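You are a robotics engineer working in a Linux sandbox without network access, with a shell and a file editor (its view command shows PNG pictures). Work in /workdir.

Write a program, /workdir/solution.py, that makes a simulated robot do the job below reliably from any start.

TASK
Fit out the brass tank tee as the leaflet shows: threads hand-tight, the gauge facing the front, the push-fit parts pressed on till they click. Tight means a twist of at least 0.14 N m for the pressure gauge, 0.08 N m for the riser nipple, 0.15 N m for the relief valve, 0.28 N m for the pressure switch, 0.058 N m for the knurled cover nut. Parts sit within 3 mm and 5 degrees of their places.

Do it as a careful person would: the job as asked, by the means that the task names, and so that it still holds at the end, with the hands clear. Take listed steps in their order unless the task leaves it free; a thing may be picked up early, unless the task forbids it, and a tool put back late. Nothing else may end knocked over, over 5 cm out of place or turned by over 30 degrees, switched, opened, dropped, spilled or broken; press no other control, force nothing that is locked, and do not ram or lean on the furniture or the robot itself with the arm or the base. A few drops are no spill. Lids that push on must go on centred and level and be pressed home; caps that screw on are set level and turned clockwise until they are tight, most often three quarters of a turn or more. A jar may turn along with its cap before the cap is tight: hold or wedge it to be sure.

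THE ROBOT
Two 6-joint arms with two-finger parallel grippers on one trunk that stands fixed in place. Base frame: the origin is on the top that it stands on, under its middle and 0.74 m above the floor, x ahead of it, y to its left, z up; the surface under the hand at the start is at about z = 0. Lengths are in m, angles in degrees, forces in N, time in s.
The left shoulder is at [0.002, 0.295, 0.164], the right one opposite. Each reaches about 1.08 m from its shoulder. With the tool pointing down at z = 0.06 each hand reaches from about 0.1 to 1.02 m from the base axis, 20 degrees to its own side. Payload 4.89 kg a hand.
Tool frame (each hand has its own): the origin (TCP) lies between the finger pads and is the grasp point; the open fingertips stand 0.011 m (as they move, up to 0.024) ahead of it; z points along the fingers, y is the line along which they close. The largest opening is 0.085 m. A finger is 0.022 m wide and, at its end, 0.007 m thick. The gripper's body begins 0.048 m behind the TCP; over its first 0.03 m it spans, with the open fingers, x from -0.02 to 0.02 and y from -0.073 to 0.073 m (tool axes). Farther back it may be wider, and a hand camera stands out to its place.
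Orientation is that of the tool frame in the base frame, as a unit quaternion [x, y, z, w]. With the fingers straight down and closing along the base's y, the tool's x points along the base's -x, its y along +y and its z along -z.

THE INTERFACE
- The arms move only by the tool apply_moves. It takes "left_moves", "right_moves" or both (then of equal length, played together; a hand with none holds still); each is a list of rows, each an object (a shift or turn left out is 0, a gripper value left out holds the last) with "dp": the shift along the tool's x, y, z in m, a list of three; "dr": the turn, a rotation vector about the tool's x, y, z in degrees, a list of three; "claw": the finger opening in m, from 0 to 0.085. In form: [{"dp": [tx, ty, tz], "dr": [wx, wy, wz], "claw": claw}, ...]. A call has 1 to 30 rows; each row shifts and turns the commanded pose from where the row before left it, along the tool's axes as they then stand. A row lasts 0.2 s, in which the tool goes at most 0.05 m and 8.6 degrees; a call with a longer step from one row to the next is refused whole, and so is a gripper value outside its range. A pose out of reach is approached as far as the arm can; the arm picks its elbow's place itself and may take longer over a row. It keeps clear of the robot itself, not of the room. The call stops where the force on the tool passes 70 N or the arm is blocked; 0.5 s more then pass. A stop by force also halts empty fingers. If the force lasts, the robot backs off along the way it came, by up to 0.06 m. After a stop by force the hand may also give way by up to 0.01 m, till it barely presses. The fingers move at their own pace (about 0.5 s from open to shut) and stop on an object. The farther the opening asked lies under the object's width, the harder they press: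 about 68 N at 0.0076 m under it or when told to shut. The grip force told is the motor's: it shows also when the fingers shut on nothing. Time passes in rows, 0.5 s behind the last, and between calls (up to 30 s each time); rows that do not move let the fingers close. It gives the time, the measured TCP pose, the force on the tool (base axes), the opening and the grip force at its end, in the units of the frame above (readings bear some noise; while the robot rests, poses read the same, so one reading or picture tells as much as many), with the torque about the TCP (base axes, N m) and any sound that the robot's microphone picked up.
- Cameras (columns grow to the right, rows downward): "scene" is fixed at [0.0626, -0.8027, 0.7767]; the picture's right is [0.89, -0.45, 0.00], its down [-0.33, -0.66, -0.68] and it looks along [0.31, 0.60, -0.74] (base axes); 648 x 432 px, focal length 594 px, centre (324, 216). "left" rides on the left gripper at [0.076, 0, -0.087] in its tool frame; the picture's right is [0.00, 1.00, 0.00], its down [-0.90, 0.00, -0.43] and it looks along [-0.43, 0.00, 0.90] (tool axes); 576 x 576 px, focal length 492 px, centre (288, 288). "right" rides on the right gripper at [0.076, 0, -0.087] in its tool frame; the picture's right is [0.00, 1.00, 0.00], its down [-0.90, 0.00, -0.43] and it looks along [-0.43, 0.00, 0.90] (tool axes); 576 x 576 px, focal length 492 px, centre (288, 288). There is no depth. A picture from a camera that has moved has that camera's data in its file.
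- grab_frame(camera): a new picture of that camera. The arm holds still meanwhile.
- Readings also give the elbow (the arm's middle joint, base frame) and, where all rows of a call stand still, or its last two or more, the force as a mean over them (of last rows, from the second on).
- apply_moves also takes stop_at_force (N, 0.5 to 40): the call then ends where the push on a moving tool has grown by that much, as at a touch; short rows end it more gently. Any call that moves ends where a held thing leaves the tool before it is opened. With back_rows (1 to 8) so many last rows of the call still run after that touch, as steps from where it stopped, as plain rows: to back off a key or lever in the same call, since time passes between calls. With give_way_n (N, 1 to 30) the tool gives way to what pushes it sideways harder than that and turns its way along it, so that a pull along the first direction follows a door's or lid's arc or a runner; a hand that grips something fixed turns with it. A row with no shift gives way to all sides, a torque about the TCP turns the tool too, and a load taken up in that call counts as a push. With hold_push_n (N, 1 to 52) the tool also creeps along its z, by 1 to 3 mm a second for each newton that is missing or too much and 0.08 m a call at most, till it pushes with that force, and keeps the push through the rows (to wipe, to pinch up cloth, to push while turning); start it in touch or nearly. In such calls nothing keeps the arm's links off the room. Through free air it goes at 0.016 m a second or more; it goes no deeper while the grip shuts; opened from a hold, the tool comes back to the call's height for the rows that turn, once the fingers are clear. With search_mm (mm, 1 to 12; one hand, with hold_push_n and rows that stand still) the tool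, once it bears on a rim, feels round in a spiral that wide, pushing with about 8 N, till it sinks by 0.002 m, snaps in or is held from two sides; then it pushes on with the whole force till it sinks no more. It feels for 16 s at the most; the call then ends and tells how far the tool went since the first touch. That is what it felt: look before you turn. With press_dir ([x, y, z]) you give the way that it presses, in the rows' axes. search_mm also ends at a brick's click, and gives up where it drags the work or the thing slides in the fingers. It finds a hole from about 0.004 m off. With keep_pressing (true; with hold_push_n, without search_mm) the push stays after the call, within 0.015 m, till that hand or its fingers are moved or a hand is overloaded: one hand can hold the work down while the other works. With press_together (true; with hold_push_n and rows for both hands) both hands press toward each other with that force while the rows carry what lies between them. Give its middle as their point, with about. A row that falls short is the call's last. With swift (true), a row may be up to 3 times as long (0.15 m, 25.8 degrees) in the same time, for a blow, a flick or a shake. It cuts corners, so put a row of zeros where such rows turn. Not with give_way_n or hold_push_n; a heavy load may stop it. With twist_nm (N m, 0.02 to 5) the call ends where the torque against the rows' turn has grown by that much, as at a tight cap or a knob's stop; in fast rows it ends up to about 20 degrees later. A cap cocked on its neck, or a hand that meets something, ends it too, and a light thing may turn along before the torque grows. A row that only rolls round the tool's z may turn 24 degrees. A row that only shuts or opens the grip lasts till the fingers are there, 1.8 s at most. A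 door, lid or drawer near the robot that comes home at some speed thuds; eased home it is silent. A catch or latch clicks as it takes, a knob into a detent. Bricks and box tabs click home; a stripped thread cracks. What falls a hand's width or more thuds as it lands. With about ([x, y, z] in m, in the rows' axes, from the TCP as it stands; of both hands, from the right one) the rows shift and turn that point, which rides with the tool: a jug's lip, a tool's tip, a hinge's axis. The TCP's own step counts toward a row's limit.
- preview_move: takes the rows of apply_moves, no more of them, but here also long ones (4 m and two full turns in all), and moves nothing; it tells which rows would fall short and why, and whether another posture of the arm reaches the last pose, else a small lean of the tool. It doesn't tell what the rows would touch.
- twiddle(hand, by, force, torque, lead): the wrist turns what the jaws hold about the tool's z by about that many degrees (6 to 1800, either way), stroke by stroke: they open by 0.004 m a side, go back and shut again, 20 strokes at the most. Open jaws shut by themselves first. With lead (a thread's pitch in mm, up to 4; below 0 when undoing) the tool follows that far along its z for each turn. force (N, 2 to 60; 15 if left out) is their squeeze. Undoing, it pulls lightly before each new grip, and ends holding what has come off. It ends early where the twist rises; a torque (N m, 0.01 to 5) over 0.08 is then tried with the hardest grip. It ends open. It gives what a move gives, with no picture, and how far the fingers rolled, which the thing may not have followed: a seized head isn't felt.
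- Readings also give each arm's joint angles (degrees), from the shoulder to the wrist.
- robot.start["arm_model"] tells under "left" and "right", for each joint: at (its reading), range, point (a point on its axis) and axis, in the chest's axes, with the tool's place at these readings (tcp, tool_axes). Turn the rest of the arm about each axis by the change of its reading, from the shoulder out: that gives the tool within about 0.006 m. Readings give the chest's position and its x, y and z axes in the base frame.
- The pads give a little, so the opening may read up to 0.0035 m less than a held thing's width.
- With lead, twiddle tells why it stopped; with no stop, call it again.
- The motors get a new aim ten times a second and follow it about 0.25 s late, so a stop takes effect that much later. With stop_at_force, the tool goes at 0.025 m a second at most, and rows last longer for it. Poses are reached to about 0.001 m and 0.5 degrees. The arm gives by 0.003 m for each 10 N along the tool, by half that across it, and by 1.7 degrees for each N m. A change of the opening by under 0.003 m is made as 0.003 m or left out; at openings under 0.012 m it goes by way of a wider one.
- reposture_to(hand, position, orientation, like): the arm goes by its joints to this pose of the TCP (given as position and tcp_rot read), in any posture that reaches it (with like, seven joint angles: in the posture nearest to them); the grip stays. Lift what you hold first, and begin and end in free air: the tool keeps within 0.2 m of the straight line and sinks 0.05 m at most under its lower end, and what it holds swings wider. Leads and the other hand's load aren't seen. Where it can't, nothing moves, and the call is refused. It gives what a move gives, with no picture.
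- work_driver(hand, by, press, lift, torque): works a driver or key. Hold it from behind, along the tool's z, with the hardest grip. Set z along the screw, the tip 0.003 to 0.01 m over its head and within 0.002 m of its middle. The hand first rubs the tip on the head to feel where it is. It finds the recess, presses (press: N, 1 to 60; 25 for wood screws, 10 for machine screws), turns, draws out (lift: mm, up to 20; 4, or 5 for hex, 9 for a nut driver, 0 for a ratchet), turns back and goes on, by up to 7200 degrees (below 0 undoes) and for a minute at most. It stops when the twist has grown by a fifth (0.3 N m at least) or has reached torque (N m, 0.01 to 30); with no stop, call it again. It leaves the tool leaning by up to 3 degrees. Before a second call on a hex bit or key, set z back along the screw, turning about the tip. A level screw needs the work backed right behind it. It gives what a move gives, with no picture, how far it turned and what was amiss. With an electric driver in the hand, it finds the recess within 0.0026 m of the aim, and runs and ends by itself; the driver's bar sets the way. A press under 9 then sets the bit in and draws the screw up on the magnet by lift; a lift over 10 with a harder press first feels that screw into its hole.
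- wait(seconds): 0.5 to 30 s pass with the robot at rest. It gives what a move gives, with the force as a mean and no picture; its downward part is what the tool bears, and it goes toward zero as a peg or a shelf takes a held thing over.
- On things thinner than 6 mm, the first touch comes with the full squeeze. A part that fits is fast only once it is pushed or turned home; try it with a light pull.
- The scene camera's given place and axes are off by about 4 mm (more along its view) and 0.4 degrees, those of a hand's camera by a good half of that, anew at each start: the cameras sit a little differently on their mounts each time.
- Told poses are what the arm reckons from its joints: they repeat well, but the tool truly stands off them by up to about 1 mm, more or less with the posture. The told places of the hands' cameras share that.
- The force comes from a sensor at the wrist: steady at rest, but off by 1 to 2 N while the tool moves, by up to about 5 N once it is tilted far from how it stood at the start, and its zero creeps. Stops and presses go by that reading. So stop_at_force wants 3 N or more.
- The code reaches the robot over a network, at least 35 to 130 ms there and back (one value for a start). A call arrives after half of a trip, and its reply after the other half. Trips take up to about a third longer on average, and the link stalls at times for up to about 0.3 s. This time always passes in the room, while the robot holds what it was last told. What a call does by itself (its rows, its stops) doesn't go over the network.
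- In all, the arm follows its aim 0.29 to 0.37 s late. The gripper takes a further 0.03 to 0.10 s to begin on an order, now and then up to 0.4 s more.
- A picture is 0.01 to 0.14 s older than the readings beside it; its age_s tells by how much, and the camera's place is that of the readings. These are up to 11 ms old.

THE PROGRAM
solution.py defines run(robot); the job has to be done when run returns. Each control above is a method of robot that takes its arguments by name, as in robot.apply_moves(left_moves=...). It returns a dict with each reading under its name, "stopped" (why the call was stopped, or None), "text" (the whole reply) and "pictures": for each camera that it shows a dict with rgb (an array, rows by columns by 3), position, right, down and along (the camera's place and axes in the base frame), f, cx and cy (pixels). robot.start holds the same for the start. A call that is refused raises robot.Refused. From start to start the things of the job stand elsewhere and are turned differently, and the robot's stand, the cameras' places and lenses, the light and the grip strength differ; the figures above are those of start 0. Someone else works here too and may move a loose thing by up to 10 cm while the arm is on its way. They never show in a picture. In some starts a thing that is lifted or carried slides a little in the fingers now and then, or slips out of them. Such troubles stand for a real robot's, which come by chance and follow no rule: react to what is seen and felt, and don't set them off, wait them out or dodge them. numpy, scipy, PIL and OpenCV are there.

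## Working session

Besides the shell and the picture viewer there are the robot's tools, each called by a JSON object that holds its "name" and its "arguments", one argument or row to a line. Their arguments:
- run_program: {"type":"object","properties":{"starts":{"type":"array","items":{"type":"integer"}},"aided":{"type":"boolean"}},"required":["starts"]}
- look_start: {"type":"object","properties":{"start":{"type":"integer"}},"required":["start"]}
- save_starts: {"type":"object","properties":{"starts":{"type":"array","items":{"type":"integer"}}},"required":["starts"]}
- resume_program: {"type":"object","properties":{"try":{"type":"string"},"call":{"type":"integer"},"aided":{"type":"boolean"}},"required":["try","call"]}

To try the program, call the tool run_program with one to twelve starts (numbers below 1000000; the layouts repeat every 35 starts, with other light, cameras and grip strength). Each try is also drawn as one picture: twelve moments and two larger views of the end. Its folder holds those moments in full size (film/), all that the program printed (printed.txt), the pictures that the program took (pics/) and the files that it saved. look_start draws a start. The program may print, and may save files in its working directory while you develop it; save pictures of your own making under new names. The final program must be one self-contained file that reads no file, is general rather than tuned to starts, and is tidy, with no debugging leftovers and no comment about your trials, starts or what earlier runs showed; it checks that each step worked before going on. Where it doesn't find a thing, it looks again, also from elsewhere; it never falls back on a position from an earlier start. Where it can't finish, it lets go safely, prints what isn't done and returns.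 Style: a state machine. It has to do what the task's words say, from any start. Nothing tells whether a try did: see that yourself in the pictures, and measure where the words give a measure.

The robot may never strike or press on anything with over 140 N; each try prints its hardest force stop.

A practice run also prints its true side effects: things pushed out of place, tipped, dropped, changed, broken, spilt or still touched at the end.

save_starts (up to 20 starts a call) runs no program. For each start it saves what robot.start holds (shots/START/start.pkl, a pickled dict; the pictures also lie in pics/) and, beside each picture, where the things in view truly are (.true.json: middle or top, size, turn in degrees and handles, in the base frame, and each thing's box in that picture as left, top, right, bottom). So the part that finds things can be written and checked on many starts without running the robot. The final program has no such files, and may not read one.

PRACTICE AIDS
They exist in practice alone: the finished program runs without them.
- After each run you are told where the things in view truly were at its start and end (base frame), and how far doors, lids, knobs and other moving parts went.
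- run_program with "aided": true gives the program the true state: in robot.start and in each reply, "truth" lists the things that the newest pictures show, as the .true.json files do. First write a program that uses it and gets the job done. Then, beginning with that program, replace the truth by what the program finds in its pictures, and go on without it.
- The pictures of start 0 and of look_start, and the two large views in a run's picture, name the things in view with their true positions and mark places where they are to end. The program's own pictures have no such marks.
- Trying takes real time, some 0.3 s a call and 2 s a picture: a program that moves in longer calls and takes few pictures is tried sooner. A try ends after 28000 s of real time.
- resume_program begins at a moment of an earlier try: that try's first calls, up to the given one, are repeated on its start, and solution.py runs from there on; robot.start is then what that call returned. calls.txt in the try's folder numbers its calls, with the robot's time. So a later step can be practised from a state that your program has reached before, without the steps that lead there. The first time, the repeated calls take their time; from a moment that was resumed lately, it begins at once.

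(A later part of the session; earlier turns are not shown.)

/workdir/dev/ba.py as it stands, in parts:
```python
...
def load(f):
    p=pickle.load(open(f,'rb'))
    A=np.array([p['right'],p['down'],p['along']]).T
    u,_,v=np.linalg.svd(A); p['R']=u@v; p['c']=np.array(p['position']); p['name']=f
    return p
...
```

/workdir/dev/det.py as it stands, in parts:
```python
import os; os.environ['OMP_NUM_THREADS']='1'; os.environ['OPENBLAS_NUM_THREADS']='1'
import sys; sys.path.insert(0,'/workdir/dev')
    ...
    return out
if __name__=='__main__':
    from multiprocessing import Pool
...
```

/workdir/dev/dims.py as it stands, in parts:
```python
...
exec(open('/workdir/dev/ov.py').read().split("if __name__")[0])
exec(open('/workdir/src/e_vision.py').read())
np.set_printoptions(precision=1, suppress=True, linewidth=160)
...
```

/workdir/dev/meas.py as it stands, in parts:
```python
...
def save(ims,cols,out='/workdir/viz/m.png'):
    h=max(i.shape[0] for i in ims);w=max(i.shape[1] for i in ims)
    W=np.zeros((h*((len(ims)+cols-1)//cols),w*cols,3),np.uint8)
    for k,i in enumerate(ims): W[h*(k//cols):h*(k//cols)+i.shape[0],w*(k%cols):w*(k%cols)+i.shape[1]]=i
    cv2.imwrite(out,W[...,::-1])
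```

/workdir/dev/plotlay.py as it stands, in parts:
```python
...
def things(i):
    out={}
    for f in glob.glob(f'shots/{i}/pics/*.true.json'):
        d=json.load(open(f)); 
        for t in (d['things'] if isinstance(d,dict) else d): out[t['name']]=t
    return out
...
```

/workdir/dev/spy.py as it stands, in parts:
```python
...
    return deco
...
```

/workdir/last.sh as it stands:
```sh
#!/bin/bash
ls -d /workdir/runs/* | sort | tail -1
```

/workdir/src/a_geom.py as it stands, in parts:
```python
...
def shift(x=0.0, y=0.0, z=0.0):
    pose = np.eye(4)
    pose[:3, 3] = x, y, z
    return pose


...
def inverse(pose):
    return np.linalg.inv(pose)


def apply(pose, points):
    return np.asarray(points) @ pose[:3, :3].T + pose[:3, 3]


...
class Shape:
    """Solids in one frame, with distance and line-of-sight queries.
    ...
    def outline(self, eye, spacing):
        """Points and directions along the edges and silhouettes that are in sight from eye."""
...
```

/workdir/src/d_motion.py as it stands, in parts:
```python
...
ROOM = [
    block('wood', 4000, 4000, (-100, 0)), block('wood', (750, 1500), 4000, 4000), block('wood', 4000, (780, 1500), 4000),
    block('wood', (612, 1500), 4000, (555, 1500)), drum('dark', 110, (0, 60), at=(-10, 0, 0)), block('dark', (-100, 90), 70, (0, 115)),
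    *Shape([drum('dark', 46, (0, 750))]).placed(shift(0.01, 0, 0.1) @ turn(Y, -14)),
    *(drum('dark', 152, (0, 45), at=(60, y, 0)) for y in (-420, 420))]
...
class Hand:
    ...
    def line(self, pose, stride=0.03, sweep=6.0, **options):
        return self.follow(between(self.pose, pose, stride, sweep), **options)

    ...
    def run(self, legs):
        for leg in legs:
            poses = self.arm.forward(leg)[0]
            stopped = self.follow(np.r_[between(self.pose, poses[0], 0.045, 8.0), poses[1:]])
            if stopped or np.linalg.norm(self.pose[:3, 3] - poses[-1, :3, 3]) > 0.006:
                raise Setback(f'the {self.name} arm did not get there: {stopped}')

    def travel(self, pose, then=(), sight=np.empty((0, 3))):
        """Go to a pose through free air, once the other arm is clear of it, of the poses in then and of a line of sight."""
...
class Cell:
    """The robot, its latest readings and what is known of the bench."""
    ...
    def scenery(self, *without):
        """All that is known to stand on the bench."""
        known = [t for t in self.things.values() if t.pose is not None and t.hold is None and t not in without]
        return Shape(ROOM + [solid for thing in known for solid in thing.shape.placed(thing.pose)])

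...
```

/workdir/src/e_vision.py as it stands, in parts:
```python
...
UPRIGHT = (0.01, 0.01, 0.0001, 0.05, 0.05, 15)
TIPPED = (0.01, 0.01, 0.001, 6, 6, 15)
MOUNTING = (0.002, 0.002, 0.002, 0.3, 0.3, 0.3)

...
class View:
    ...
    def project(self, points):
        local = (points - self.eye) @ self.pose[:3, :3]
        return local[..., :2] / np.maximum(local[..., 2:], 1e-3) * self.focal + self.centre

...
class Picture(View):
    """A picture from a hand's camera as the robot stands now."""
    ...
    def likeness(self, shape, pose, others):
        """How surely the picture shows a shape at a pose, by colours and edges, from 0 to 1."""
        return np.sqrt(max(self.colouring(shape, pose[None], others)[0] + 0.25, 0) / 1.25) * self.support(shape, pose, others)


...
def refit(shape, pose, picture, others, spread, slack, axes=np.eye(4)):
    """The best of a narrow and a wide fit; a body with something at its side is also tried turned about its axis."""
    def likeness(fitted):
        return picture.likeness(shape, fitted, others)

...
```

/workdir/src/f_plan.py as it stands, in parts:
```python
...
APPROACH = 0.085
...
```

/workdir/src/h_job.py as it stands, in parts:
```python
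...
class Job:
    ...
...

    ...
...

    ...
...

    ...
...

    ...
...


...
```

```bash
            picture = look(cell, unseen[apart < 0.45 * distance], distance, cell.scenery())
            unseen = unseen[apart > (0.04 if picture else 0.1)]
            if picture is None:
                continue
            album.append(picture)
        picture = album[min(index, len(album) - 1)]
        yield picture
        near_enough = np.linalg.norm(unseen - picture.eye, axis=1) < 1.35 * distance
        unseen = unseen[~(near_enough & picture.shows(unseen, cell.scenery(), 0.012))]


def locate(cell, thing, rests, yaws=ANY_WAY, shape=None, album=None, near=None):
    """Find a thing: pictures of the bench give hints, and a close look at each hint decides."""
    shape, near = shape or thing.shape, np.array([0.35, 0.0, 0.0]) if near is None else near
    thing.pose, others, refuted = None, cell.scenery(thing), []

    def seen(picture):
        return sightings(shape, rests, yaws, picture, others, lambda points: on_bench(cell, points))

    for picture in chain(sweep(cell, near, 0.52, [] if album is None else album), sweep(cell, near, 0.33, [])):
        for likeness, pose in seen(picture):
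            centre, eyes = apply(pose, shape.middle), []
            if likeness < HINT or sum(np.linalg.norm(centre - spot) < 0.015 for spot in refuted) >= 1 + (likeness > SURE):
                continue
            refuted.append(centre)
            while likeness > HINT and len(eyes) < 3:
                points = apply(pose, shape.skin(shape.size / 7)[0])
                close = look(cell, points[points[:, 2] > 0.004], np.clip(1.15 * shape.size, 0.22, 0.6), others, avoid=eyes)
                hint, (likeness, pose) = pose, (close and seen(close) or [(0, None)])[0]
                if likeness > SURE and np.linalg.norm(apply(pose, shape.middle) - apply(hint, shape.middle)) < 0.015:
                    thing.pose = pose
                    return close
                eyes.append(close and close.eye)
    raise Setback(f'the {thing.name} was not found')


def calibrate(hand):
    """Learn how a hand's camera sits from pictures of the tee taken all round it. Returns the tee's pose."""
    cell, tee = hand.cell, hand.cell.things['tee']
    others, pictures = cell.scenery(tee), []
    points = apply(tee.pose @ shift(y=-0.04 * hand.arm.side, z=0.078), 0.02 * RING[::8] * [1, 4, 0])
    for yaw, distance in zip((0, 90, 180, 270), (0.21, 0.34, 0.21, 0.24)):
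        pictures.append(look(cell, points, distance, others, [hand], (yaw, yaw - 20, yaw + 20)))
    pictures, pose = [picture for picture in pictures if picture], tee.pose
    if len(pictures) >= 3:
        for slack in (0.006, 0.002):
            pose = fit(tee.shape, pose, pictures, others, UPRIGHT, slack, calibrate=True)
        if np.median([picture.support(tee.shape, pose, others) for picture in pictures]) > SURE:
            return pose
    hand.mount = np.eye(4)
    raise Setback(f'the {hand.name} camera could not be checked on the tee')


def survey(cell, album):
    """Find the tee, the leaflet and the racks with their parts."""
    things, level = cell.things, [np.eye(4)]
    for name in ('tee', 'leaflet'):
        if things[name].pose is None:
            locate(cell, things[name], level, FACING, album=album)
    poses = [calibrate(hand) for hand in cell.hands]
    things['tee'].pose = poses[0] @ nudge(deviation(*poses) / 2)
    for name, (colour, slots) in RACKS.items():
        loaded = Shape(SHAPES[name].solids + [solid for part, slot in slots.items() for solid in SHAPES[part].placed(slot)], colour)
        if things[name].pose is None:
            locate(cell, things[name], level, FACING, loaded, album)
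        for part, slot in slots.items():
            things[part].pose = things[name].pose @ slot


def usual_rests(thing):
    """How a part may be found: standing, or lying if it is apt to; any way up once it has fallen."""
    rests = thing.shape.rests
    return rests if thing.upset else rests[:6] if thing.shape.sided else rests[:1]


def track(cell, thing, hand):
    """Check in a new picture that a thing is still where it was, and better its pose."""
    picture, others = Picture(hand), cell.scenery(thing)
    pose = refit(thing.shape, thing.pose, picture, others, UPRIGHT if abs(thing.pose[2, 2]) > 0.99 else TIPPED, 0.006)
    if picture.likeness(thing.shape, pose, others) < HINT:
        thing.pose = None
        raise Setback(f'the {thing.name} is no longer where it was')
    thing.pose = pose
E
cat > src/h_job.py <<'E'


# ---------------------------------------------------------------- the job

HOVER = 0.07       # height over its seat to which a part is brought
ROLL_END = 166     # the wrist turns this far either way
PITCH = 0.0015     # a thread draws its part down by about this much a turn
ENTRY = {'thread': 0.018, 'slip': 0.045, 'push': 0.035}  # height over the seat from which it is felt down
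PRESS_OPENING = {'valve': 0.019, 'pipe': 0.011, 'cap': 0.0}
GRIPPED = (0.002, 0.0003, 0.0007, 0.1, 0.1, 0.1)
SLID = (0.005, 0.0003, 0.006, 0.5, 8, 0.3)


class Job:
    """The state machine. Each state returns the next; a Setback leads to recover."""

    def __init__(self, robot):
        self.cell, self.steps, self.setbacks = Cell(robot), list(STEPS), Counter()
        self.album = [Picture(hand, robot.start['pictures'][hand.name]) for hand in self.cell.hands]
        self.hand = self.grip = self.goal = self.last_seen = None
        self.surveyed = self.righting = False

    @property
    def step(self):
        return self.steps[0]

    @property
    def thing(self):
        return self.cell.things[self.step.part]

    @property
    def seat(self):
        return self.cell.things[self.step.base].pose @ shift(*self.step.seat)

    def run(self):
        state = self.look_around
        while state:
            try:
                state = state()
            except Setback as setback:
                print(f'{self.step.title}: {setback}')
                self.setbacks[self.step.part] += 1
                state = self.recover

    def look_around(self):
        for hand in self.cell.hands:
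            hand.grip(0.085)
        survey(self.cell, self.album)
        self.surveyed = True
        for thing in sorted(self.cell.things.values(), key=lambda thing: -thing.shape.size):
            if thing.pose is None:
                with suppress(Setback):
                    locate(self.cell, thing, usual_rests(thing), album=self.album)
        self.album.clear()
        return self.find

    def find(self):
        if self.thing.pose is None:
            locate(self.cell, self.thing, usual_rests(self.thing), near=self.last_seen)
        self.last_seen = self.thing.pose[:3, 3]
        return self.choose_grip

    def choose_grip(self):
        """Take the part so that it can be fitted; failing that, so that it can first be stood on a free spot."""
        choice = next(iter(fitting_grips(self.cell, self.step, self.seat)), None)
        self.righting = choice is None
        choice = choice or next(righting_grips(self.cell, self.step), None)
        if choice is None:
            self.thing.pose = None
            raise Setback('no grip reaches it')
        self.hand, self.grip, self.goal = choice
        return self.pick

    def pick(self):
        hand, thing, step = self.hand, self.thing, self.step
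        planned = thing.pose @ self.grip
        hand.grip(jaw_opening(step))
        hand.travel(planned @ shift(z=-APPROACH), [planned])
        for _ in range(2):
            track(self.cell, thing, hand)
            error = deviation(planned, thing.pose @ self.grip)
            if np.linalg.norm(error[:3]) > 0.006 or np.linalg.norm(error[3:]) > 10:
                raise Setback('it has moved')
            if hand.line(thing.pose @ self.grip, 0.005, stop_at_force=8):
                thing.pose = None
                raise Setback('the fingers met something')
        hand.grip(0)
        if abs(hand.opening - step.width) > 0.004:
            thing.pose = None
            raise Setback('the fingers did not get it')
        thing.hold, hand.load = inverse(self.grip), thing
        hand.line(shift(z=APPROACH) @ hand.pose, 0.02)
        return self.carry

    def carry(self):
        """Bring the part over its goal, and see how it sits in the fingers."""
        hand, thing = self.hand, self.thing
        tool = self.goal @ self.grip
        self.last_seen = tool[:3, 3]
        hand.travel(shift(z=HOVER) @ tool, [tool @ turn(Z, roll) for roll in range(0, 360, 45)])
        picture, others, held = Picture(hand), self.cell.scenery(), hand.measured @ thing.hold
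        fits = [refit(thing.shape, held, picture, others, np.add(spread, [0, 0, 0, 0, 0, 8 * thing.shape.sided]), slack, hand.measured)
                for spread, slack in ((GRIPPED, 0.003), (SLID, 0.008))]
        firm, slid = (picture.likeness(thing.shape, pose, others) for pose in fits)
        if max(firm, slid) < HINT:
            raise Setback('it does not sit right in the fingers')
        thing.hold = inverse(hand.measured) @ fits[int(slid > firm + 0.06)]
        return self.set_down if self.righting else self.insert

    def lower(self, height, depth):
        """Feel the part down onto its goal. Returns how far above the goal it came to bear."""
        tool = self.goal @ inverse(self.thing.hold)
        self.hand.line(shift(z=height) @ tool, 0.01)
        if not self.hand.line(shift(z=-depth) @ tool, 0.002, stop_at_force=4):
            raise Setback('it met nothing where it should')
        return self.height()

    def height(self):
        return (self.hand.measured @ self.thing.hold)[2, 3] - self.goal[2, 3]

    def let_go(self, pose):
        self.thing.pose, self.thing.hold, self.hand.load = pose, None, None
        self.hand.grip(jaw_opening(self.step))

    def set_down(self):
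        self.lower(0.012, 0.012)
        self.let_go(self.goal)
        self.hand.line(self.hand.pose @ shift(z=-APPROACH), 0.02)
        track(self.cell, self.thing, self.hand)
        return self.find

    def insert(self):
        hand, step = self.hand, self.step
        hand.clicked = False
        for _ in range(3):
            height = self.lower(ENTRY[step.joint], 0.012)
            if step.joint == 'thread' or height > 0.005:
                hand.follow([hand.pose] * 3, hold_push_n=15 if step.joint == 'push' else 8, search_mm=4)
            if step.joint == 'thread':
                # A thread that has caught cannot be turned back past its start.
                if self.height() < 0.012 and self.turn_part(-10, 1, twist_nm=0.12):
                    return self.tighten
            elif self.height() < 0.005:
                return self.press if step.joint == 'push' else self.release
            if hand.line(shift(z=ENTRY[step.joint]) @ hand.pose, 0.003, stop_at_force=15):
                break
        raise Setback('it does not go in')

    def turn_part(self, degrees, stride, **options):
        """Turn the held part clockwise about its own axis."""
        axis = self.hand.pose @ self.thing.hold
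        angles = np.linspace(0, degrees, int(np.ceil(abs(degrees) / stride)) + 1)[1:]
        return self.hand.follow([axis @ turn(Z, -angle) @ inverse(self.thing.hold) for angle in angles], **options)

    def tighten(self):
        """Turn stroke by stroke till the twist rises, slowly toward the end of the thread."""
        hand, step, full = self.hand, self.step, 360 * self.step.turns
        turned, stop = wrap(heading(self.goal) - heading(hand.measured @ self.thing.hold)), -np.inf
        centre = (hand.measured @ self.thing.hold)[:3, 3]
        while turned < full + 400:
            if hand.joints[5] > ROLL_END - 8:
                self.regrip(centre - PITCH * min(turned, full) / 360 * Z)
            roll, fast = hand.joints[5], turned < full - 60
            span = min(ROLL_END - roll, full - 50 - turned if fast else 70)
            stopped = self.turn_part(span, 8 if fast else 2.5, twist_nm=max(0.16, 2 * step.twist))
            turned += hand.joints[5] - roll
            centre = centre + 0.00008 * np.clip(hand.reading('ft_force'), -10, 10) * [1, 1, 0]
            if stopped and 'torque' not in stopped:
                break
            if stopped and (abs(turned - full) < 10 or turned - stop < 8):
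                self.goal = self.goal @ turn(Z, -turned)
                return self.release
            stop = turned if stopped else stop
        raise Setback('it did not come tight')

    def regrip(self, foot):
        """Open, roll the wrist back to where the part can be held again, and shut on its axis."""
        hand, step = self.hand, self.step
        back = hand.joints[5] + ROLL_END
        back -= back % (360 // len(step.jaws)) if step.jaws else 0
        hand.load, wide = None, step.part in ('gauge', 'switch')
        hand.grip(0.07 if wide else step.width + 0.014)
        tool = shift(*foot) @ grasp(step.hold, heading(hand.pose))
        self.thing.hold = inverse(tool) @ shift(*foot) @ turn(Z, heading(hand.pose @ self.thing.hold) - back)
        lift = 0.032 * (step.part == 'switch')
        hand.line(shift(z=lift) @ tool)
        hand.follow([shift(z=lift) @ tool @ turn(Z, -angle) for angle in np.linspace(0, back, int(back / 20) + 2)[1:]])
        hand.line(tool @ turn(Z, -back))
        hand.grip(0)
        if abs(hand.opening - step.width) > 0.004:
            raise Setback('the fingers did not get it again')

    def press(self):
        """Let go and push on the part's top with the fingertips till it clicks."""
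        hand, shape, opening = self.hand, self.thing.shape, PRESS_OPENING[self.step.part]
        standing = hand.measured @ self.thing.hold
        self.let_go(self.goal)
        tool = shift(*standing[:2, 3], self.goal[2, 3]) @ grasp(shape.corners[:, 2].max() + fingertip(opening), heading(hand.pose))
        hand.line(shift(z=0.014) @ tool)
        hand.grip(opening)
        hand.line(shift(z=-0.006) @ tool, 0.002, stop_at_force=4)
        for force in (25, 38, 50, 52):
            if not hand.clicked:
                hand.follow([hand.pose] * 8, hold_push_n=force)
        hand.line(shift(z=0.02) @ tool)
        if not hand.clicked:
            raise Setback('it did not click')
        return self.release

    def release(self):
        self.let_go(self.goal)
        self.hand.line(shift(z=0.06) @ self.hand.pose, 0.02)
        return self.check

    def check(self):
        track(self.cell, self.thing, self.hand)
        if np.linalg.norm(self.thing.pose[:3, 3] - self.goal[:3, 3]) > 0.004:
            raise Setback('it does not sit in its place')
        self.thing.pose = self.goal
        self.steps.pop(0)
        self.last_seen = None
        return self.find if self.steps else self.finish

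    def recover(self):
        with suppress(Setback):
            if self.hand:
                self.thing.pose, self.thing.hold, self.hand.load = None if self.thing.hold is not None else self.thing.pose, None, None
                self.hand.grip(jaw_opening(self.step))
                self.hand.line(self.hand.pose @ shift(z=-APPROACH), 0.02)
                self.hand = None
        if self.setbacks[self.step.part] > 3:
            return self.finish
        return self.find if self.surveyed else self.look_around

    def finish(self):
        print('Not done: ' + ', '.join(step.title for step in self.steps) if self.steps else 'All parts are fitted.')


def run(robot):
    Job(robot).run()
E
python - <<'E'
s=open('/workdir/src/a_geom.py').read()
s=s.replace("from dataclasses import","from collections import Counter\nfrom contextlib import suppress\nfrom dataclasses import").replace("from itertools import product","from itertools import chain, islice, product")
open('/workdir/src/a_geom.py','w').write(s)
E
cat > dev/spy.py <<'E'


# ================================================================ development logging (not part of the final program)
import pickle, time
np.set_printoptions(precision=4, suppress=True, linewidth=200)
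LOG = open('log.txt', 'w'); T0 = time.time(); KNOWN = {}; PICS = []; JOB = []
TRUE = {'pressure gauge':'gauge','riser nipple':'nipple','relief valve':'relief','pressure switch':'switch','switch cover':'cover','knurled cover nut':'nut',
        'push-fit ball valve':'valve','blue pipe stub':'pipe','push-fit end cap':'cap','leaflet':'leaflet'}
def say(*a):
    LOG.write(' '.join(str(x) for x in a) + '\n'); LOG.flush()
def tr(k):
    t = KNOWN.get(k); return f"true {t['centre']} y{wrap(t['yaw'] + 90):.0f} t{t['tilt']} z{t['foot_top_z'][0]}" if t else ''
def ps(p):
    return None if p is None else f"{(p[:3, 3] * 1000).round(1)} y{heading(p):.1f} up{p[2, :3].round(2)}"
def wrapped(owner, name):
    def deco(f):
        old = owner[name] if isinstance(owner, dict) else getattr(owner, name)
        new = lambda *a, **k: f(old, *a, **k)
        new.__name__ = name
        owner.__setitem__(name, new) if isinstance(owner, dict) else setattr(owner, name, new)
    return deco
G = globals()
@wrapped(Cell, 'call')
def _(old, cell, tool, **k):
    r = old(cell, tool, **k)
    for t in r.get('truth') or []:
        if t['name'] in TRUE: KNOWN[TRUE[t['name']]] = t
    if tool == 'apply_moves':
        h = 'left' if 'left_moves' in k else 'right'; o = {a: b for a, b in k.items() if not a.endswith('moves')}
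        extra = [l for l in r['text'].split('\n') if l.startswith(('heard', 'stops so', 'the left tool', 'the right tool'))]
        if r['stopped'] or extra or 'hold_push_n' in o or 'twist_nm' in o:
            say('    .', h[0], o, f"p{r[h+'_position']} r{r[h+'_joint angles'][6]} F{r[h+'_ft_force']} M{r[h+'_moment'][2]} w{r[h+'_grip_width']}", (r['stopped'] or '').split('hand): ')[-1][:40], extra or '')
    return r
@wrapped(Picture, '__init__')
def _(old, self, hand, data=None):
    cell = hand.cell
    data = data or cell.call('grab_frame', camera=hand.name)['pictures'][hand.name]
    old(self, hand, data); self.n = len(PICS); job = JOB[0] if JOB else None
    PICS.append(dict(hand=hand.name, pic={**data, 'rgb': cv2.imencode('.jpg', data['rgb'][..., ::-1], [cv2.IMWRITE_JPEG_QUALITY, 97, cv2.IMWRITE_JPEG_SAMPLING_FACTOR, cv2.IMWRITE_JPEG_SAMPLING_FACTOR_444])[1]},
                     reply={k: v for k, v in cell.reply.items() if k not in ('pictures', 'arm_model', 'text')}, mounts=[h.mount for h in cell.hands], known=dict(KNOWN),
                     things={k: (t.pose, t.hold) for k, t in cell.things.items()}, state=job and (job.now, job.steps and job.step.part)))
@wrapped(G, 'sightings')
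def _(old, shape, rests, yaws, picture, *a):
    t = time.time(); r = old(shape, rests, yaws, picture, *a)
    name = next((k for k, s in SHAPES.items() if s is shape), 'rack')
    if r and r[0][0] > 0.15: say('    see', name, picture.n, [f'{l:.2f} {(p[:2, 3] * 1000).round().astype(int)}' for l, p in r[:3] if l > 0.15], f'{time.time() - t:.1f}s')
    return r
@wrapped(G, 'refit')
def _(old, shape, pose, picture, others, spread, slack, axes=np.eye(4)):
    p = old(shape, pose, picture, others, spread, slack, axes)
    if JOB[0].now not in ('look_around', 'find'):
        d = deviation(shift(*pose[:3, 3] - axes[:3, 3]) @ axes, p @ inverse(pose) @ shift(*pose[:3, 3] - axes[:3, 3]) @ axes)
        say('    fit', picture.n, f'L{picture.likeness(shape, p, others):.2f} c{picture.colouring(shape, p[None], others)[0]:.2f}', (d[:3] * 1000).round(1), d[3:].round(1), ps(p), tr(JOB[0].step.part))
    return p
@wrapped(G, 'locate')
def _(old, cell, thing, *a, **k):
    r = old(cell, thing, *a, **k); say('  located', thing.name, r.n, ps(thing.pose), tr(thing.name)); return r
@wrapped(G, 'calibrate')
def _(old, hand):
    r = old(hand); d = deviation(np.eye(4), hand.mount); say('  calibrated', hand.name, (d[:3] * 1000).round(1), d[3:].round(2), ps(r)); return r
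for name in [n for n, f in vars(Job).items() if callable(f) and f.__code__.co_argcount == 1 and n not in ('run', 'height')]:
    @wrapped(Job, name)
    def _(old, job, name=name):
        job.now = name; say(name, job.steps and job.step.part, job.hand and job.hand.name, f"t={job.cell.reply['t']:.0f} real={time.time() - T0:.0f}")
        try: return old(job)
        except Setback as e: say('SETBACK', name, e, job.steps and tr(job.step.part)); raise
def run(robot):
    job = Job(robot); job.now = 'start'; JOB.append(job)
    try: job.run()
    finally:
        say('END', {k: tr(k) for k in KNOWN})
        pickle.dump(dict(start={k: v for k, v in robot.start.items()}, pics=PICS), open('pics.pkl', 'wb'))
E
cat > mk.sh <<'E'
#!/bin/bash
cd /workdir; cat src/[a-h]_*.py "$@" > solution.py; python3 -m py_compile solution.py
E
./mk.sh dev/spy.py; wc solution.py
```

```text
 1400  8790 72982 solution.py
```

{"name": "run_program", "arguments": {
  "starts": [1],
  "aided": true
}}

```text
start 1: the program ran to its end; ended at 1568 s after 667 calls; force stops 0; side effects: none; picture: runs/020_start1/film.png
truly, at the start (base frame, m): switch cover middle [0.368, -0.483, 0.026], turned -74.0 degrees; pressure gauge middle [0.266, 0.24, 0.067], turned -90.0 degrees; relief valve middle [0.423, 0.24, 0.067], turned -90.0 degrees; riser nipple middle [0.346, 0.24, 0.057], turned -90.0 degrees; pressure switch middle [0.296, -0.34, 0.064], turned -90.0 degrees; knurled cover nut middle [0.438, -0.264, 0.008], turned -61.0 degrees; push-fit ball valve middle [0.547, 0.218, 0.019], turned -117.0 degrees; blue pipe stub middle [0.411, -0.34, 0.061], turned -90.0 degrees; push-fit end cap middle [0.422, 0.009, 0.016], turned 33.0 degrees; leaflet middle [0.578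, -0.143, 0.133], turned -92.0 degrees
truly, at the end (base frame, m): switch cover middle [0.368, -0.483, 0.026], turned -74.0 degrees; pressure gauge middle [0.468, 0.076, 0.037], turned 91.0 degrees; relief valve middle [0.423, 0.24, 0.067], turned -90.0 degrees; riser nipple middle [0.346, 0.24, 0.057], turned -90.0 degrees; pressure switch middle [0.296, -0.34, 0.064], turned -90.0 degrees; knurled cover nut middle [0.438, -0.264, 0.008], turned -61.0 degrees; push-fit ball valve middle [0.547, 0.218, 0.019], turned -117.0 degrees; blue pipe stub middle [0.411, -0.34, 0.061], turned -90.0 degrees; push-fit end cap middle [0.422, 0.009, 0.016], turned 33.0 degrees; leaflet middle [0.578, -0.144, 0.133], turned -92.0 degrees
pressure gauge: it does not sit right in the fingers
pressure gauge: the gauge was not found
pressure gauge: the gauge was not found
pressure gauge: the gauge was not found
Not done: pressure gauge, riser nipple, relief valve, pressure switch, switch cover, knurled cover nut, ball valve, blue pipe, end cap
```

```bash
cd /workdir; cut -c1-200 $(./last.sh)/log.txt | head -70; tail -5 $(./last.sh)/printed.txt
```

```text
look_around gauge None t=0 real=0
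    see tee 1 ['0.20 [ 583 -138]'] 1.3s
    see tee 2 ['0.43 [315 -49]'] 0.4s
    see tee 3 ['0.45 [315 -49]'] 0.5s
  located tee 3 [314.8 -49.    0. ] y-0.2 up[-0. -0.  1.] 
    see leaflet 0 ['0.18 [478  31]'] 0.2s
    see leaflet 1 ['0.21 [ 572 -135]', '0.17 [ 606 -145]'] 0.6s
    see leaflet 7 ['0.17 [  93 -716]'] 0.4s
    see leaflet 9 ['0.55 [582 -94]'] 0.6s
    see leaflet 10 ['0.59 [ 590 -133]', '0.40 [ 571 -286]', '0.35 [ 574 -201]'] 0.8s
    see leaflet 11 ['0.50 [ 579 -149]', '0.24 [560 -87]', '0.23 [ 624 -234]'] 0.9s
    see leaflet 12 ['0.48 [ 579 -147]', '0.42 [581 -86]', '0.42 [ 576 -207]'] 0.8s
  located leaflet 12 [ 578.6 -147.2    0. ] y-1.9 up[-0.  0.  1.] true [0.578, -0.143, 0.133] y-2 t0 z0.0
  calibrated left [0.5 1.  5. ] [ 0.18  0.15 -0.29] [316.2 -49.7   0. ] y0.1 up[ 0. -0.  1.]
  calibrated right [-1.   2.2  0.2] [-0.09 -0.21 -0.01] [316.4 -50.1   0. ] y0.2 up[ 0. -0.  1.]
    see rack 1 ['0.16 [ 426 -336]'] 0.2s
    see rack 5 ['0.55 [346 240]'] 0.3s
    see rack 21 ['0.61 [344 240]'] 0.4s
  located left rack 21 [344.3 240.4  -0. ] y0.0 up[0. 0. 1.] 
    see rack 4 ['0.52 [ 347 -342]'] 0.3s
    see rack 22 ['0.19 [ 343 -357]'] 0.4s
    see rack 24 ['0.45 [ 344 -338]'] 0.6s
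    see rack 25 ['0.43 [ 346 -338]'] 0.9s
  located right rack 25 [ 346.2 -337.8    0. ] y0.3 up[0. 0. 1.] 
    see cover 0 ['0.19 [508  -5]'] 0.3s
    see cover 1 ['0.46 [ 506 -233]'] 0.5s
    see cover 2 ['0.82 [ 369 -483]', '0.46 [ 361 -437]'] 0.3s
    see cover 27 ['0.77 [ 369 -483]'] 0.6s
  located cover 27 [ 368.5 -482.6   -0. ] y-163.6 up[-0. -0.  1.] true [0.368, -0.483, 0.026] y16 t0 z0.0
    see valve 0 ['0.66 [516 244]', '0.66 [516 244]', '0.65 [516 244]'] 1.1s
    see valve 28 ['0.66 [515 244]', '0.64 [515 244]', '0.64 [515 244]'] 1.8s
  located valve 28 [515.  244.2  13.2] y-10.4 up[-0.18  0.98  0.06] true [0.547, 0.218, 0.019] y-27 t90 z-0.011
    see cap 0 ['0.38 [421  10]'] 0.1s
    see cap 29 ['0.43 [425   8]'] 0.2s
  located cap 29 [425.    7.7  -0. ] y17.6 up[-0. -0.  1.] true [0.422, 0.009, 0.016] y123 t0 z0.0
    see nut 1 ['0.40 [ 437 -265]'] 0.1s
    see nut 30 ['0.59 [ 439 -264]'] 0.2s
  located nut 30 [ 438.9 -263.7   -0. ] y-20.0 up[-0. -0.  1.] true [0.438, -0.264, 0.008] y29 t0 z0.0
find gauge None t=160 real=128
choose_grip gauge None t=160 real=128
pick gauge right t=160 real=128
    fit 31 L0.41 c0.52 [-0.2  0.2 -0. ] [-0.   0.   0.2] [264.1 240.5  29. ] y0.2 up[0. 0. 1.] true [0.266, 0.24, 0.067] y0 t0 z0.029
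    fit 32 L0.33 c0.43 [-0.4 -0.2  0. ] [-0.   0.   0.2] [263.7 240.4  29. ] y0.5 up[-0.  0.  1.] true [0.266, 0.24, 0.067] y0 t0 z0.029
carry gauge right t=180 real=143
    fit 33 L0.19 c0.30 [ 1.5 -0.2 -0.4] [-0. -0. -0.] [316.6  73.8 143. ] y0.1 up[ 0. -0.  1.] true [0.317, 0.075, 0.179] y0 t0 z0.141
    fit 33 L0.24 c0.32 [ 4.4  0.1 -2.1] [1.2 1.4 0.3] [316.4  70.9 144.7] y-0.3 up[ 0.02 -0.02  1.  ] true [0.317, 0.075, 0.179] y0 t0 z0.141
SETBACK carry it does not sit right in the fingers true [0.317, 0.075, 0.179] y0 t0 z0.141
recover gauge right t=182 real=146
find gauge None t=185 real=148
    see gauge 34 ['0.29 [  76 -336]', '0.27 [495  50]'] 0.7s
    see gauge 36 ['0.23 [370 -80]'] 0.7s
    see gauge 37 ['0.27 [518  62]'] 0.5s
    see gauge 39 ['0.29 [ 504 -183]', '0.21 [503 -86]'] 0.7s
    see gauge 41 ['0.22 [ 534 -365]', '0.19 [ 387 -536]'] 0.7s
    see gauge 42 ['0.50 [286  44]', '0.23 [508 -50]', '0.18 [-59 213]'] 0.8s
    see gauge 43 ['0.22 [431 115]', '0.16 [449  -2]', '0.15 [515  25]'] 0.9s
    see gauge 44 ['0.21 [-40 598]'] 0.3s
    see gauge 45 ['0.46 [279  14]'] 1.0s
    see gauge 46 ['0.19 [396 102]'] 0.3s
    see gauge 47 ['0.18 [ 526 -370]'] 0.7s
    see gauge 48 ['0.17 [  76 -506]'] 0.5s
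    see gauge 49 ['0.43 [356  77]', '0.35 [ 507 -182]', '0.23 [525  44]'] 0.6s
    see gauge 50 ['0.32 [495 -31]', '0.17 [450  -9]'] 0.7s
    see gauge 51 ['0.21 [ 466 -236]'] 1.2s
    see gauge 52 ['0.28 [ 375 -397]', '0.19 [729 -33]', '0.15 [513  41]'] 0.7s
    see gauge 53 ['0.36 [ 496 -335]', '0.19 [ 153 -445]'] 0.9s
    see gauge 54 ['0.29 [ 423 -226]'] 0.6s
    see gauge 55 ['0.15 [ 501 -231]'] 0.3s
    see gauge 56 ['0.20 [ 556 -363]', '0.15 [ 392 -528]'] 0.6s
    see gauge 57 ['0.48 [286  56]', '0.20 [ 328 -659]'] 0.7s
pressure gauge: it does not sit right in the fingers
pressure gauge: the gauge was not found
pressure gauge: the gauge was not found
pressure gauge: the gauge was not found
Not done: pressure gauge, riser nipple, relief valve, pressure switch, switch cover, knurled cover nut, ball valve, blue pipe, end cap
```

```bash
cd /workdir; cat > dev/off2.py <<'E'
"""Offline access to the pictures of a spied run."""
import os; os.environ['OMP_NUM_THREADS']='1'; os.environ['OPENBLAS_NUM_THREADS']='1'
import sys,pickle,glob,types,time
m=types.ModuleType('sol'); sys.modules['sol']=m
for f in sorted(glob.glob('/workdir/src/[a-h]_*.py')): exec(compile(open(f).read(),f,'exec'),m.__dict__)
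globals().update({k:v for k,v in m.__dict__.items() if not k.startswith('__')})
cv2.setNumThreads(1); np.set_printoptions(precision=3,suppress=True,linewidth=180)
from meas import save
_D={}
def data(run):
    if run not in _D:
        if len(_D)>3: _D.clear()
        _D[run]=pickle.load(open(glob.glob(f'/workdir/runs/{run}/pics.pkl')[0],'rb'))
    return _D[run]
def pic(run,n,cell=None):
    d=data(run); p=d['pics'][n]; fresh=cell is None
    cell=cell or Cell(types.SimpleNamespace(start=d['start'])); cell.reply=p['reply']
    if fresh:
        for h,M in zip(cell.hands,p['mounts']): h.mount=M
        for k,(a,b) in p['things'].items(): cell.things[k].pose,cell.things[k].hold=a,b
    hand=next(h for h in cell.hands if h.name==p['hand'])
    P=Picture(hand,{**p['pic'],'rgb':cv2.imdecode(p['pic']['rgb'],1)[...,::-1]}); P.meta=p; P.tool=hand.measured
    return cell,P
def pose_of(P,name):
    t=P.hand.cell.things[name]; return t.pose if t.hold is None else P.tool@t.hold
def crop(P,shape,poses,size=300,pad=1.4,label='',others=None,full=False):
    O=others or Shape(ROOM[:1]); uv=P.project(apply(poses[0],shape.corners)); c=(uv.min(0)+uv.max(0))/2; h=np.ptp(uv,axis=0).max()/2*pad+6
    if full or h>288: c=np.array([288,288]); h=288
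    k=-size/2/h; M=np.array([[k,0,size/2-k*c[0]],[0,k,size/2-k*c[1]]]); im=cv2.warpAffine((255*(P.image/255)**.7).astype(np.uint8),M,(size,size),flags=cv2.INTER_CUBIC)
    for p,col in zip(poses,((0,255,255),(255,0,255))):
        for u in P.project(P.outline(shape,p,O)[0])@M[:,:2].T+M[:,2]:
            if 0<=u.min() and u.max()<size-2: im[int(u[1]):int(u[1])+2,int(u[0]):int(u[0])+2]=col
    cv2.putText(im,label,(2,12),0,.45,(255,255,255)); return im
if __name__=='__main__':
    size,cols=int(sys.argv[1]),int(sys.argv[2]); ims=[]
    for a in sys.argv[3:]:
        if 'start' in a: run=a; continue
        n,*k=a.split(':'); cell,P=pic(run,int(n)); name=k[0].replace('_',' ') if k and k[0] else P.meta['state'][1]; t=cell.things[name]; O=cell.scenery(t); p=pose_of(P,name)
        if p is None: ims.append(crop(P,t.shape,[shift(z=-5)],size,label=a,full=True)); continue
        if 'r' in k[1:]: p=refit(t.shape,p,P,O,UPRIGHT if p[2,2]>.99 else TIPPED,.006)
        ims.append(crop(P,t.shape,[p],size,label=f"{a} {P.meta['state'] and P.meta['state'][0]} {P.likeness(t.shape,p,O):.2f}",others=O,full='f' in k[1:]))
    save(ims,cols)
E
python dev/off2.py 480 3 020_start1 31::r 32::r 33 13:tee 14:tee 21:gauge
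```

```text
(no output)
```

View /workdir/viz/m.png

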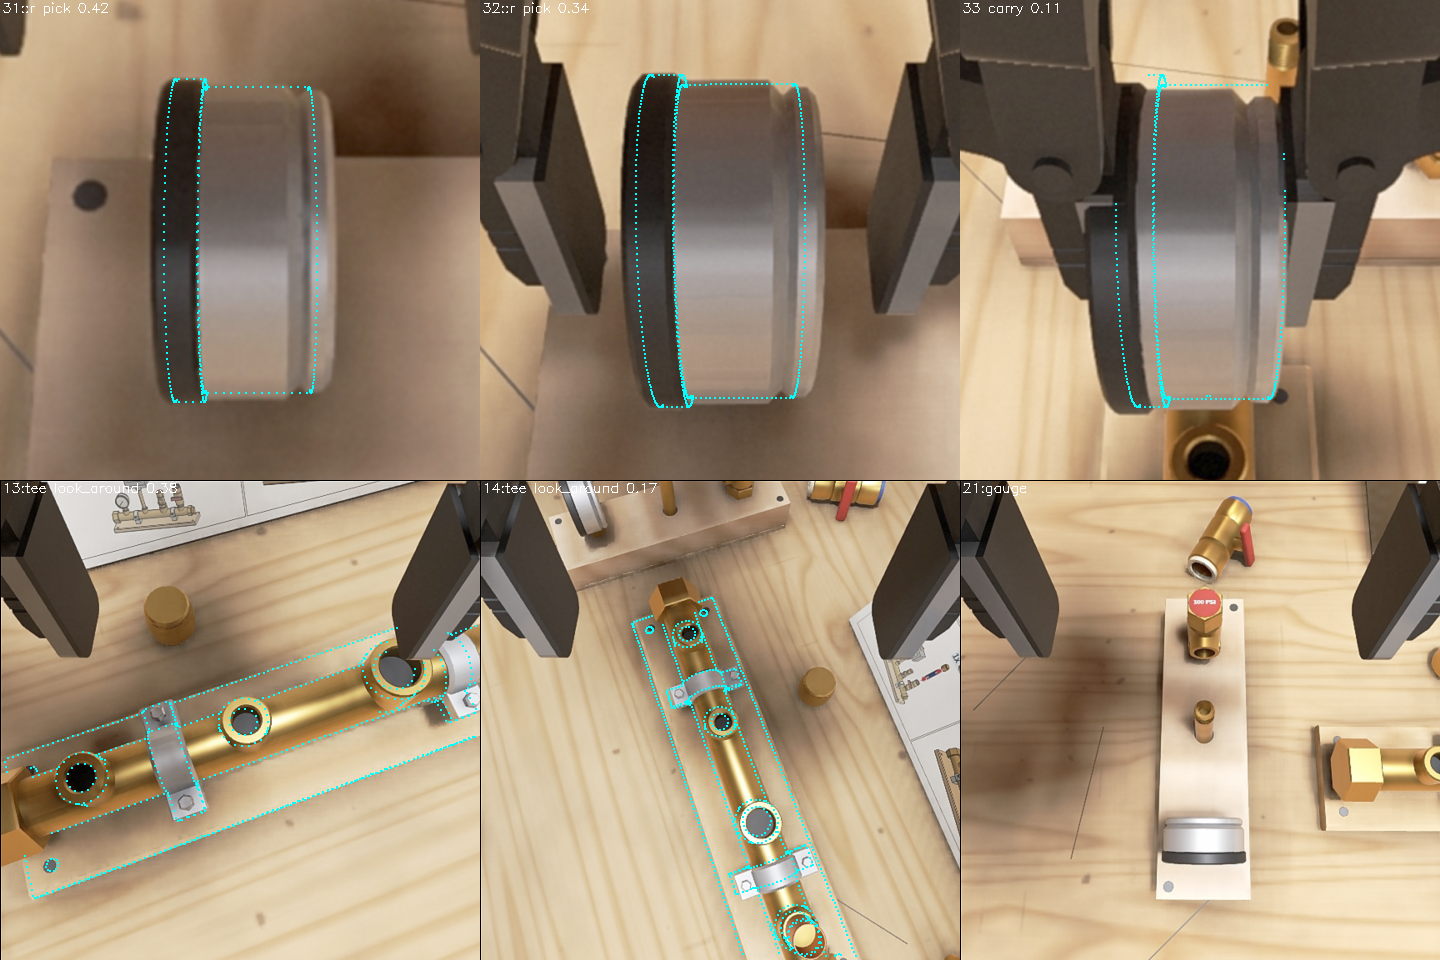

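```bash
cd /workdir; python - <<'E'
s=open('/workdir/src/h_job.py').read()
i=s.index("    def recover(self):"); j=s.index("    def finish(self):")
s=s[:i]+'''    def lift(self):
        """Raise the held part gently. Returns False if it is fast."""
        return not self.hand.line(shift(z=0.04) @ self.hand.pose, 0.005, stop_at_force=12)

    def recover(self):
        """Leave a held part where it is fast, or else where it came from, and draw the hand back."""
        hand = self.hand
        try:
            if hand and hand.load:
                if self.lift():
                    self.goal = self.origin
                    hand.line(shift(z=0.04) @ hand.pose)
                    hand.travel(shift(z=HOVER) @ self.goal @ inverse(self.thing.hold))
                    self.lower(0.035, 0.012)
                self.let_go(hand.measured @ self.thing.hold)
            elif hand:
                self.let_go(self.thing.pose)
            if hand:
                hand.line(hand.pose @ shift(z=-APPROACH), 0.02)
        except Setback as setback:
            print(f'{self.step.title}: {setback}')
            self.setbacks[self.step.part] += 1
            return self.recover if self.setbacks[self.step.part] < 2 * PATIENCE else self.finish
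        self.hand = None
        if self.setbacks[self.step.part] >= PATIENCE:
            return self.finish
        return self.find if self.surveyed else self.look_around

'''+s[j:]
s=s.replace("HOVER = 0.07 ","PATIENCE = 6       # setbacks with one part after which the job is given up\nHOVER = 0.07 ")
s=s.replace("self.goal = self.last_seen = None","self.goal = self.origin = self.last_seen = None")
s=s.replace("""        thing.hold, hand.load = inverse(self.grip), thing
        hand.line(shift(z=APPROACH) @ hand.pose, 0.02)
""","""        self.origin, thing.hold, hand.load = thing.pose, inverse(self.grip), thing
        hand.line(shift(z=APPROACH) @ hand.pose, 0.02)
""")
open('/workdir/src/h_job.py','w').write(s)
s=open('/workdir/src/e_vision.py').read()
s=s.replace("MOUNTING = (0.002, 0.002, 0.002,","MOUNTING = (0.002, 0.002, 0.004,")
open('/workdir/src/e_vision.py','w').write(s)
E
cat > dev/trust.py <<'E'
PATIENCE = 2
@wrapped(Job, 'carry')
def _(old, job):
    global HINT
    hold = job.thing.hold; keep, HINT = HINT, 0
    r = old(job); HINT = keep; job.thing.hold = hold; return r
@wrapped(G, 'track')
def _(old, cell, thing, hand):
    global HINT
    keep, HINT = HINT, 0.05; pose = thing.pose
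    old(cell, thing, hand); HINT = keep
    if JOB[0].now == 'check': thing.pose = pose
E
./mk.sh dev/spy.py dev/trust.py
```

```text
(no output)
```

{"name": "run_program", "arguments": {
  "starts": [1,8,21],
  "aided": true
}}

```text
start 1: the program ran to its end; ended at 432 s after 189 calls; force stops 0; side effects: none; picture: runs/021_start1/film.png
truly, at the start (base frame, m): switch cover middle [0.368, -0.483, 0.026], turned -74.0 degrees; pressure gauge middle [0.266, 0.24, 0.067], turned -90.0 degrees; relief valve middle [0.423, 0.24, 0.067], turned -90.0 degrees; riser nipple middle [0.346, 0.24, 0.057], turned -90.0 degrees; pressure switch middle [0.296, -0.34, 0.064], turned -90.0 degrees; knurled cover nut middle [0.438, -0.264, 0.008], turned -61.0 degrees; push-fit ball valve middle [0.547, 0.218, 0.019], turned -117.0 degrees; blue pipe stub middle [0.411, -0.34, 0.061], turned -90.0 degrees; push-fit end cap middle [0.422, 0.009, 0.016], turned 33.0 degrees; leaflet middle [0.578, -0.143, 0.133], turned -92.0 degrees
truly, at the end (base frame, m): switch cover middle [0.368, -0.483, 0.026], turned -74.0 degrees; pressure gauge middle [0.316, 0.075, 0.11], turned -90.0 degrees; relief valve middle [0.423, 0.24, 0.067], turned -90.0 degrees; riser nipple middle [0.316, -0.01, 0.122], turned -29.0 degrees; pressure switch middle [0.296, -0.34, 0.064], turned -90.0 degrees; push-fit ball valve middle [0.547, 0.218, 0.019], turned -117.0 degrees; blue pipe stub middle [0.411, -0.34, 0.061], turned -90.0 degrees; push-fit end cap middle [0.422, 0.009, 0.016], turned 33.0 degrees; leaflet middle [0.578, -0.143, 0.133], turned -92.0 degrees
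relief valve: it has moved
relief valve: it has moved
Not done: relief valve, pressure switch, switch cover, knurled cover nut, ball valve, blue pipe, end cap

start 8: the program ran to its end; ended at 379 s after 163 calls; force stops 0; side effects: none; picture: runs/021_start8/film.png
truly, at the start (base frame, m): switch cover middle [0.389, -0.226, 0.026], turned 63.0 degrees; pressure gauge middle [0.217, 0.19, 0.067], turned -90.0 degrees; relief valve middle [0.373, 0.19, 0.067], turned -90.0 degrees; riser nipple middle [0.296, 0.19, 0.057], turned -90.0 degrees; pressure switch middle [0.246, -0.39, 0.064], turned -90.0 degrees; knurled cover nut middle [0.237, -0.466, 0.008], turned -122.0 degrees; push-fit ball valve middle [0.435, 0.234, 0.019], turned -90.0 degrees; blue pipe stub middle [0.361, -0.39, 0.061], turned -90.0 degrees; push-fit end cap middle [0.327, 0.309, 0.016], turned 97.0 degrees; leaflet middle [0.569, -0.19, 0.133], turned -85.0 degrees
truly, at the end (base frame, m): switch cover middle [0.389, -0.226, 0.026], turned 63.0 degrees; pressure gauge middle [0.267, 0.025, 0.11], turned -90.0 degrees; relief valve middle [0.373, 0.19, 0.067], turned -90.0 degrees; riser nipple middle [0.266, -0.06, 0.122], turned -45.0 degrees; pressure switch middle [0.246, -0.39, 0.064], turned -90.0 degrees; knurled cover nut middle [0.237, -0.466, 0.008], turned -122.0 degrees; push-fit ball valve middle [0.435, 0.234, 0.019], turned -90.0 degrees; blue pipe stub middle [0.361, -0.39, 0.061], turned -90.0 degrees; push-fit end cap middle [0.327, 0.309, 0.016], turned 97.0 degrees; leaflet middle [0.569, -0.19, 0.133], turned -85.0 degrees
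relief valve: it has moved
relief valve: it has moved
Not done: relief valve, pressure switch, switch cover, knurled cover nut, ball valve, blue pipe, end cap

start 21: the program ran to its end; ended at 819 s after 340 calls; force stops 0; side effects: none; picture: runs/021_start21/film.png
truly, at the start (base frame, m): switch cover middle [0.143, -0.212, 0.026], turned 72.0 degrees; pressure gauge middle [0.267, 0.24, 0.067], turned -90.0 degrees; relief valve middle [0.423, 0.24, 0.067], turned -90.0 degrees; riser nipple middle [0.346, 0.24, 0.057], turned -90.0 degrees; pressure switch middle [0.296, -0.34, 0.064], turned -90.0 degrees; knurled cover nut middle [0.458, -0.242, 0.008], turned -111.0 degrees; push-fit ball valve middle [0.572, 0.314, 0.019], turned -37.0 degrees; blue pipe stub middle [0.411, -0.34, 0.061], turned -90.0 degrees; push-fit end cap middle [0.572, 0.201, 0.016], turned -176.0 degrees; leaflet middle [0.616, -0.097, 0.133], turned -96.0 degrees
truly, at the end (base frame, m): switch cover middle [0.143, -0.212, 0.026], turned 72.0 degrees; pressure gauge middle [0.317, 0.075, 0.11], turned -90.0 degrees; relief valve middle [0.423, 0.24, 0.067], turned -90.0 degrees; riser nipple middle [0.316, -0.01, 0.122], turned -56.0 degrees; pressure switch middle [0.296, -0.34, 0.064], turned -90.0 degrees; knurled cover nut middle [0.458, -0.242, 0.008], turned -111.0 degrees; push-fit ball valve middle [0.572, 0.314, 0.019], turned -37.0 degrees; blue pipe stub middle [0.411, -0.34, 0.061], turned -90.0 degrees; push-fit end cap middle [0.572, 0.201, 0.016], turned -176.0 degrees; leaflet middle [0.616, -0.097, 0.133], turned -96.0 degrees
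pressure gauge: the right rack was not found
relief valve: it has moved
relief valve: it has moved
Not done: relief valve, pressure switch, switch cover, knurled cover nut, ball valve, blue pipe, end cap
```

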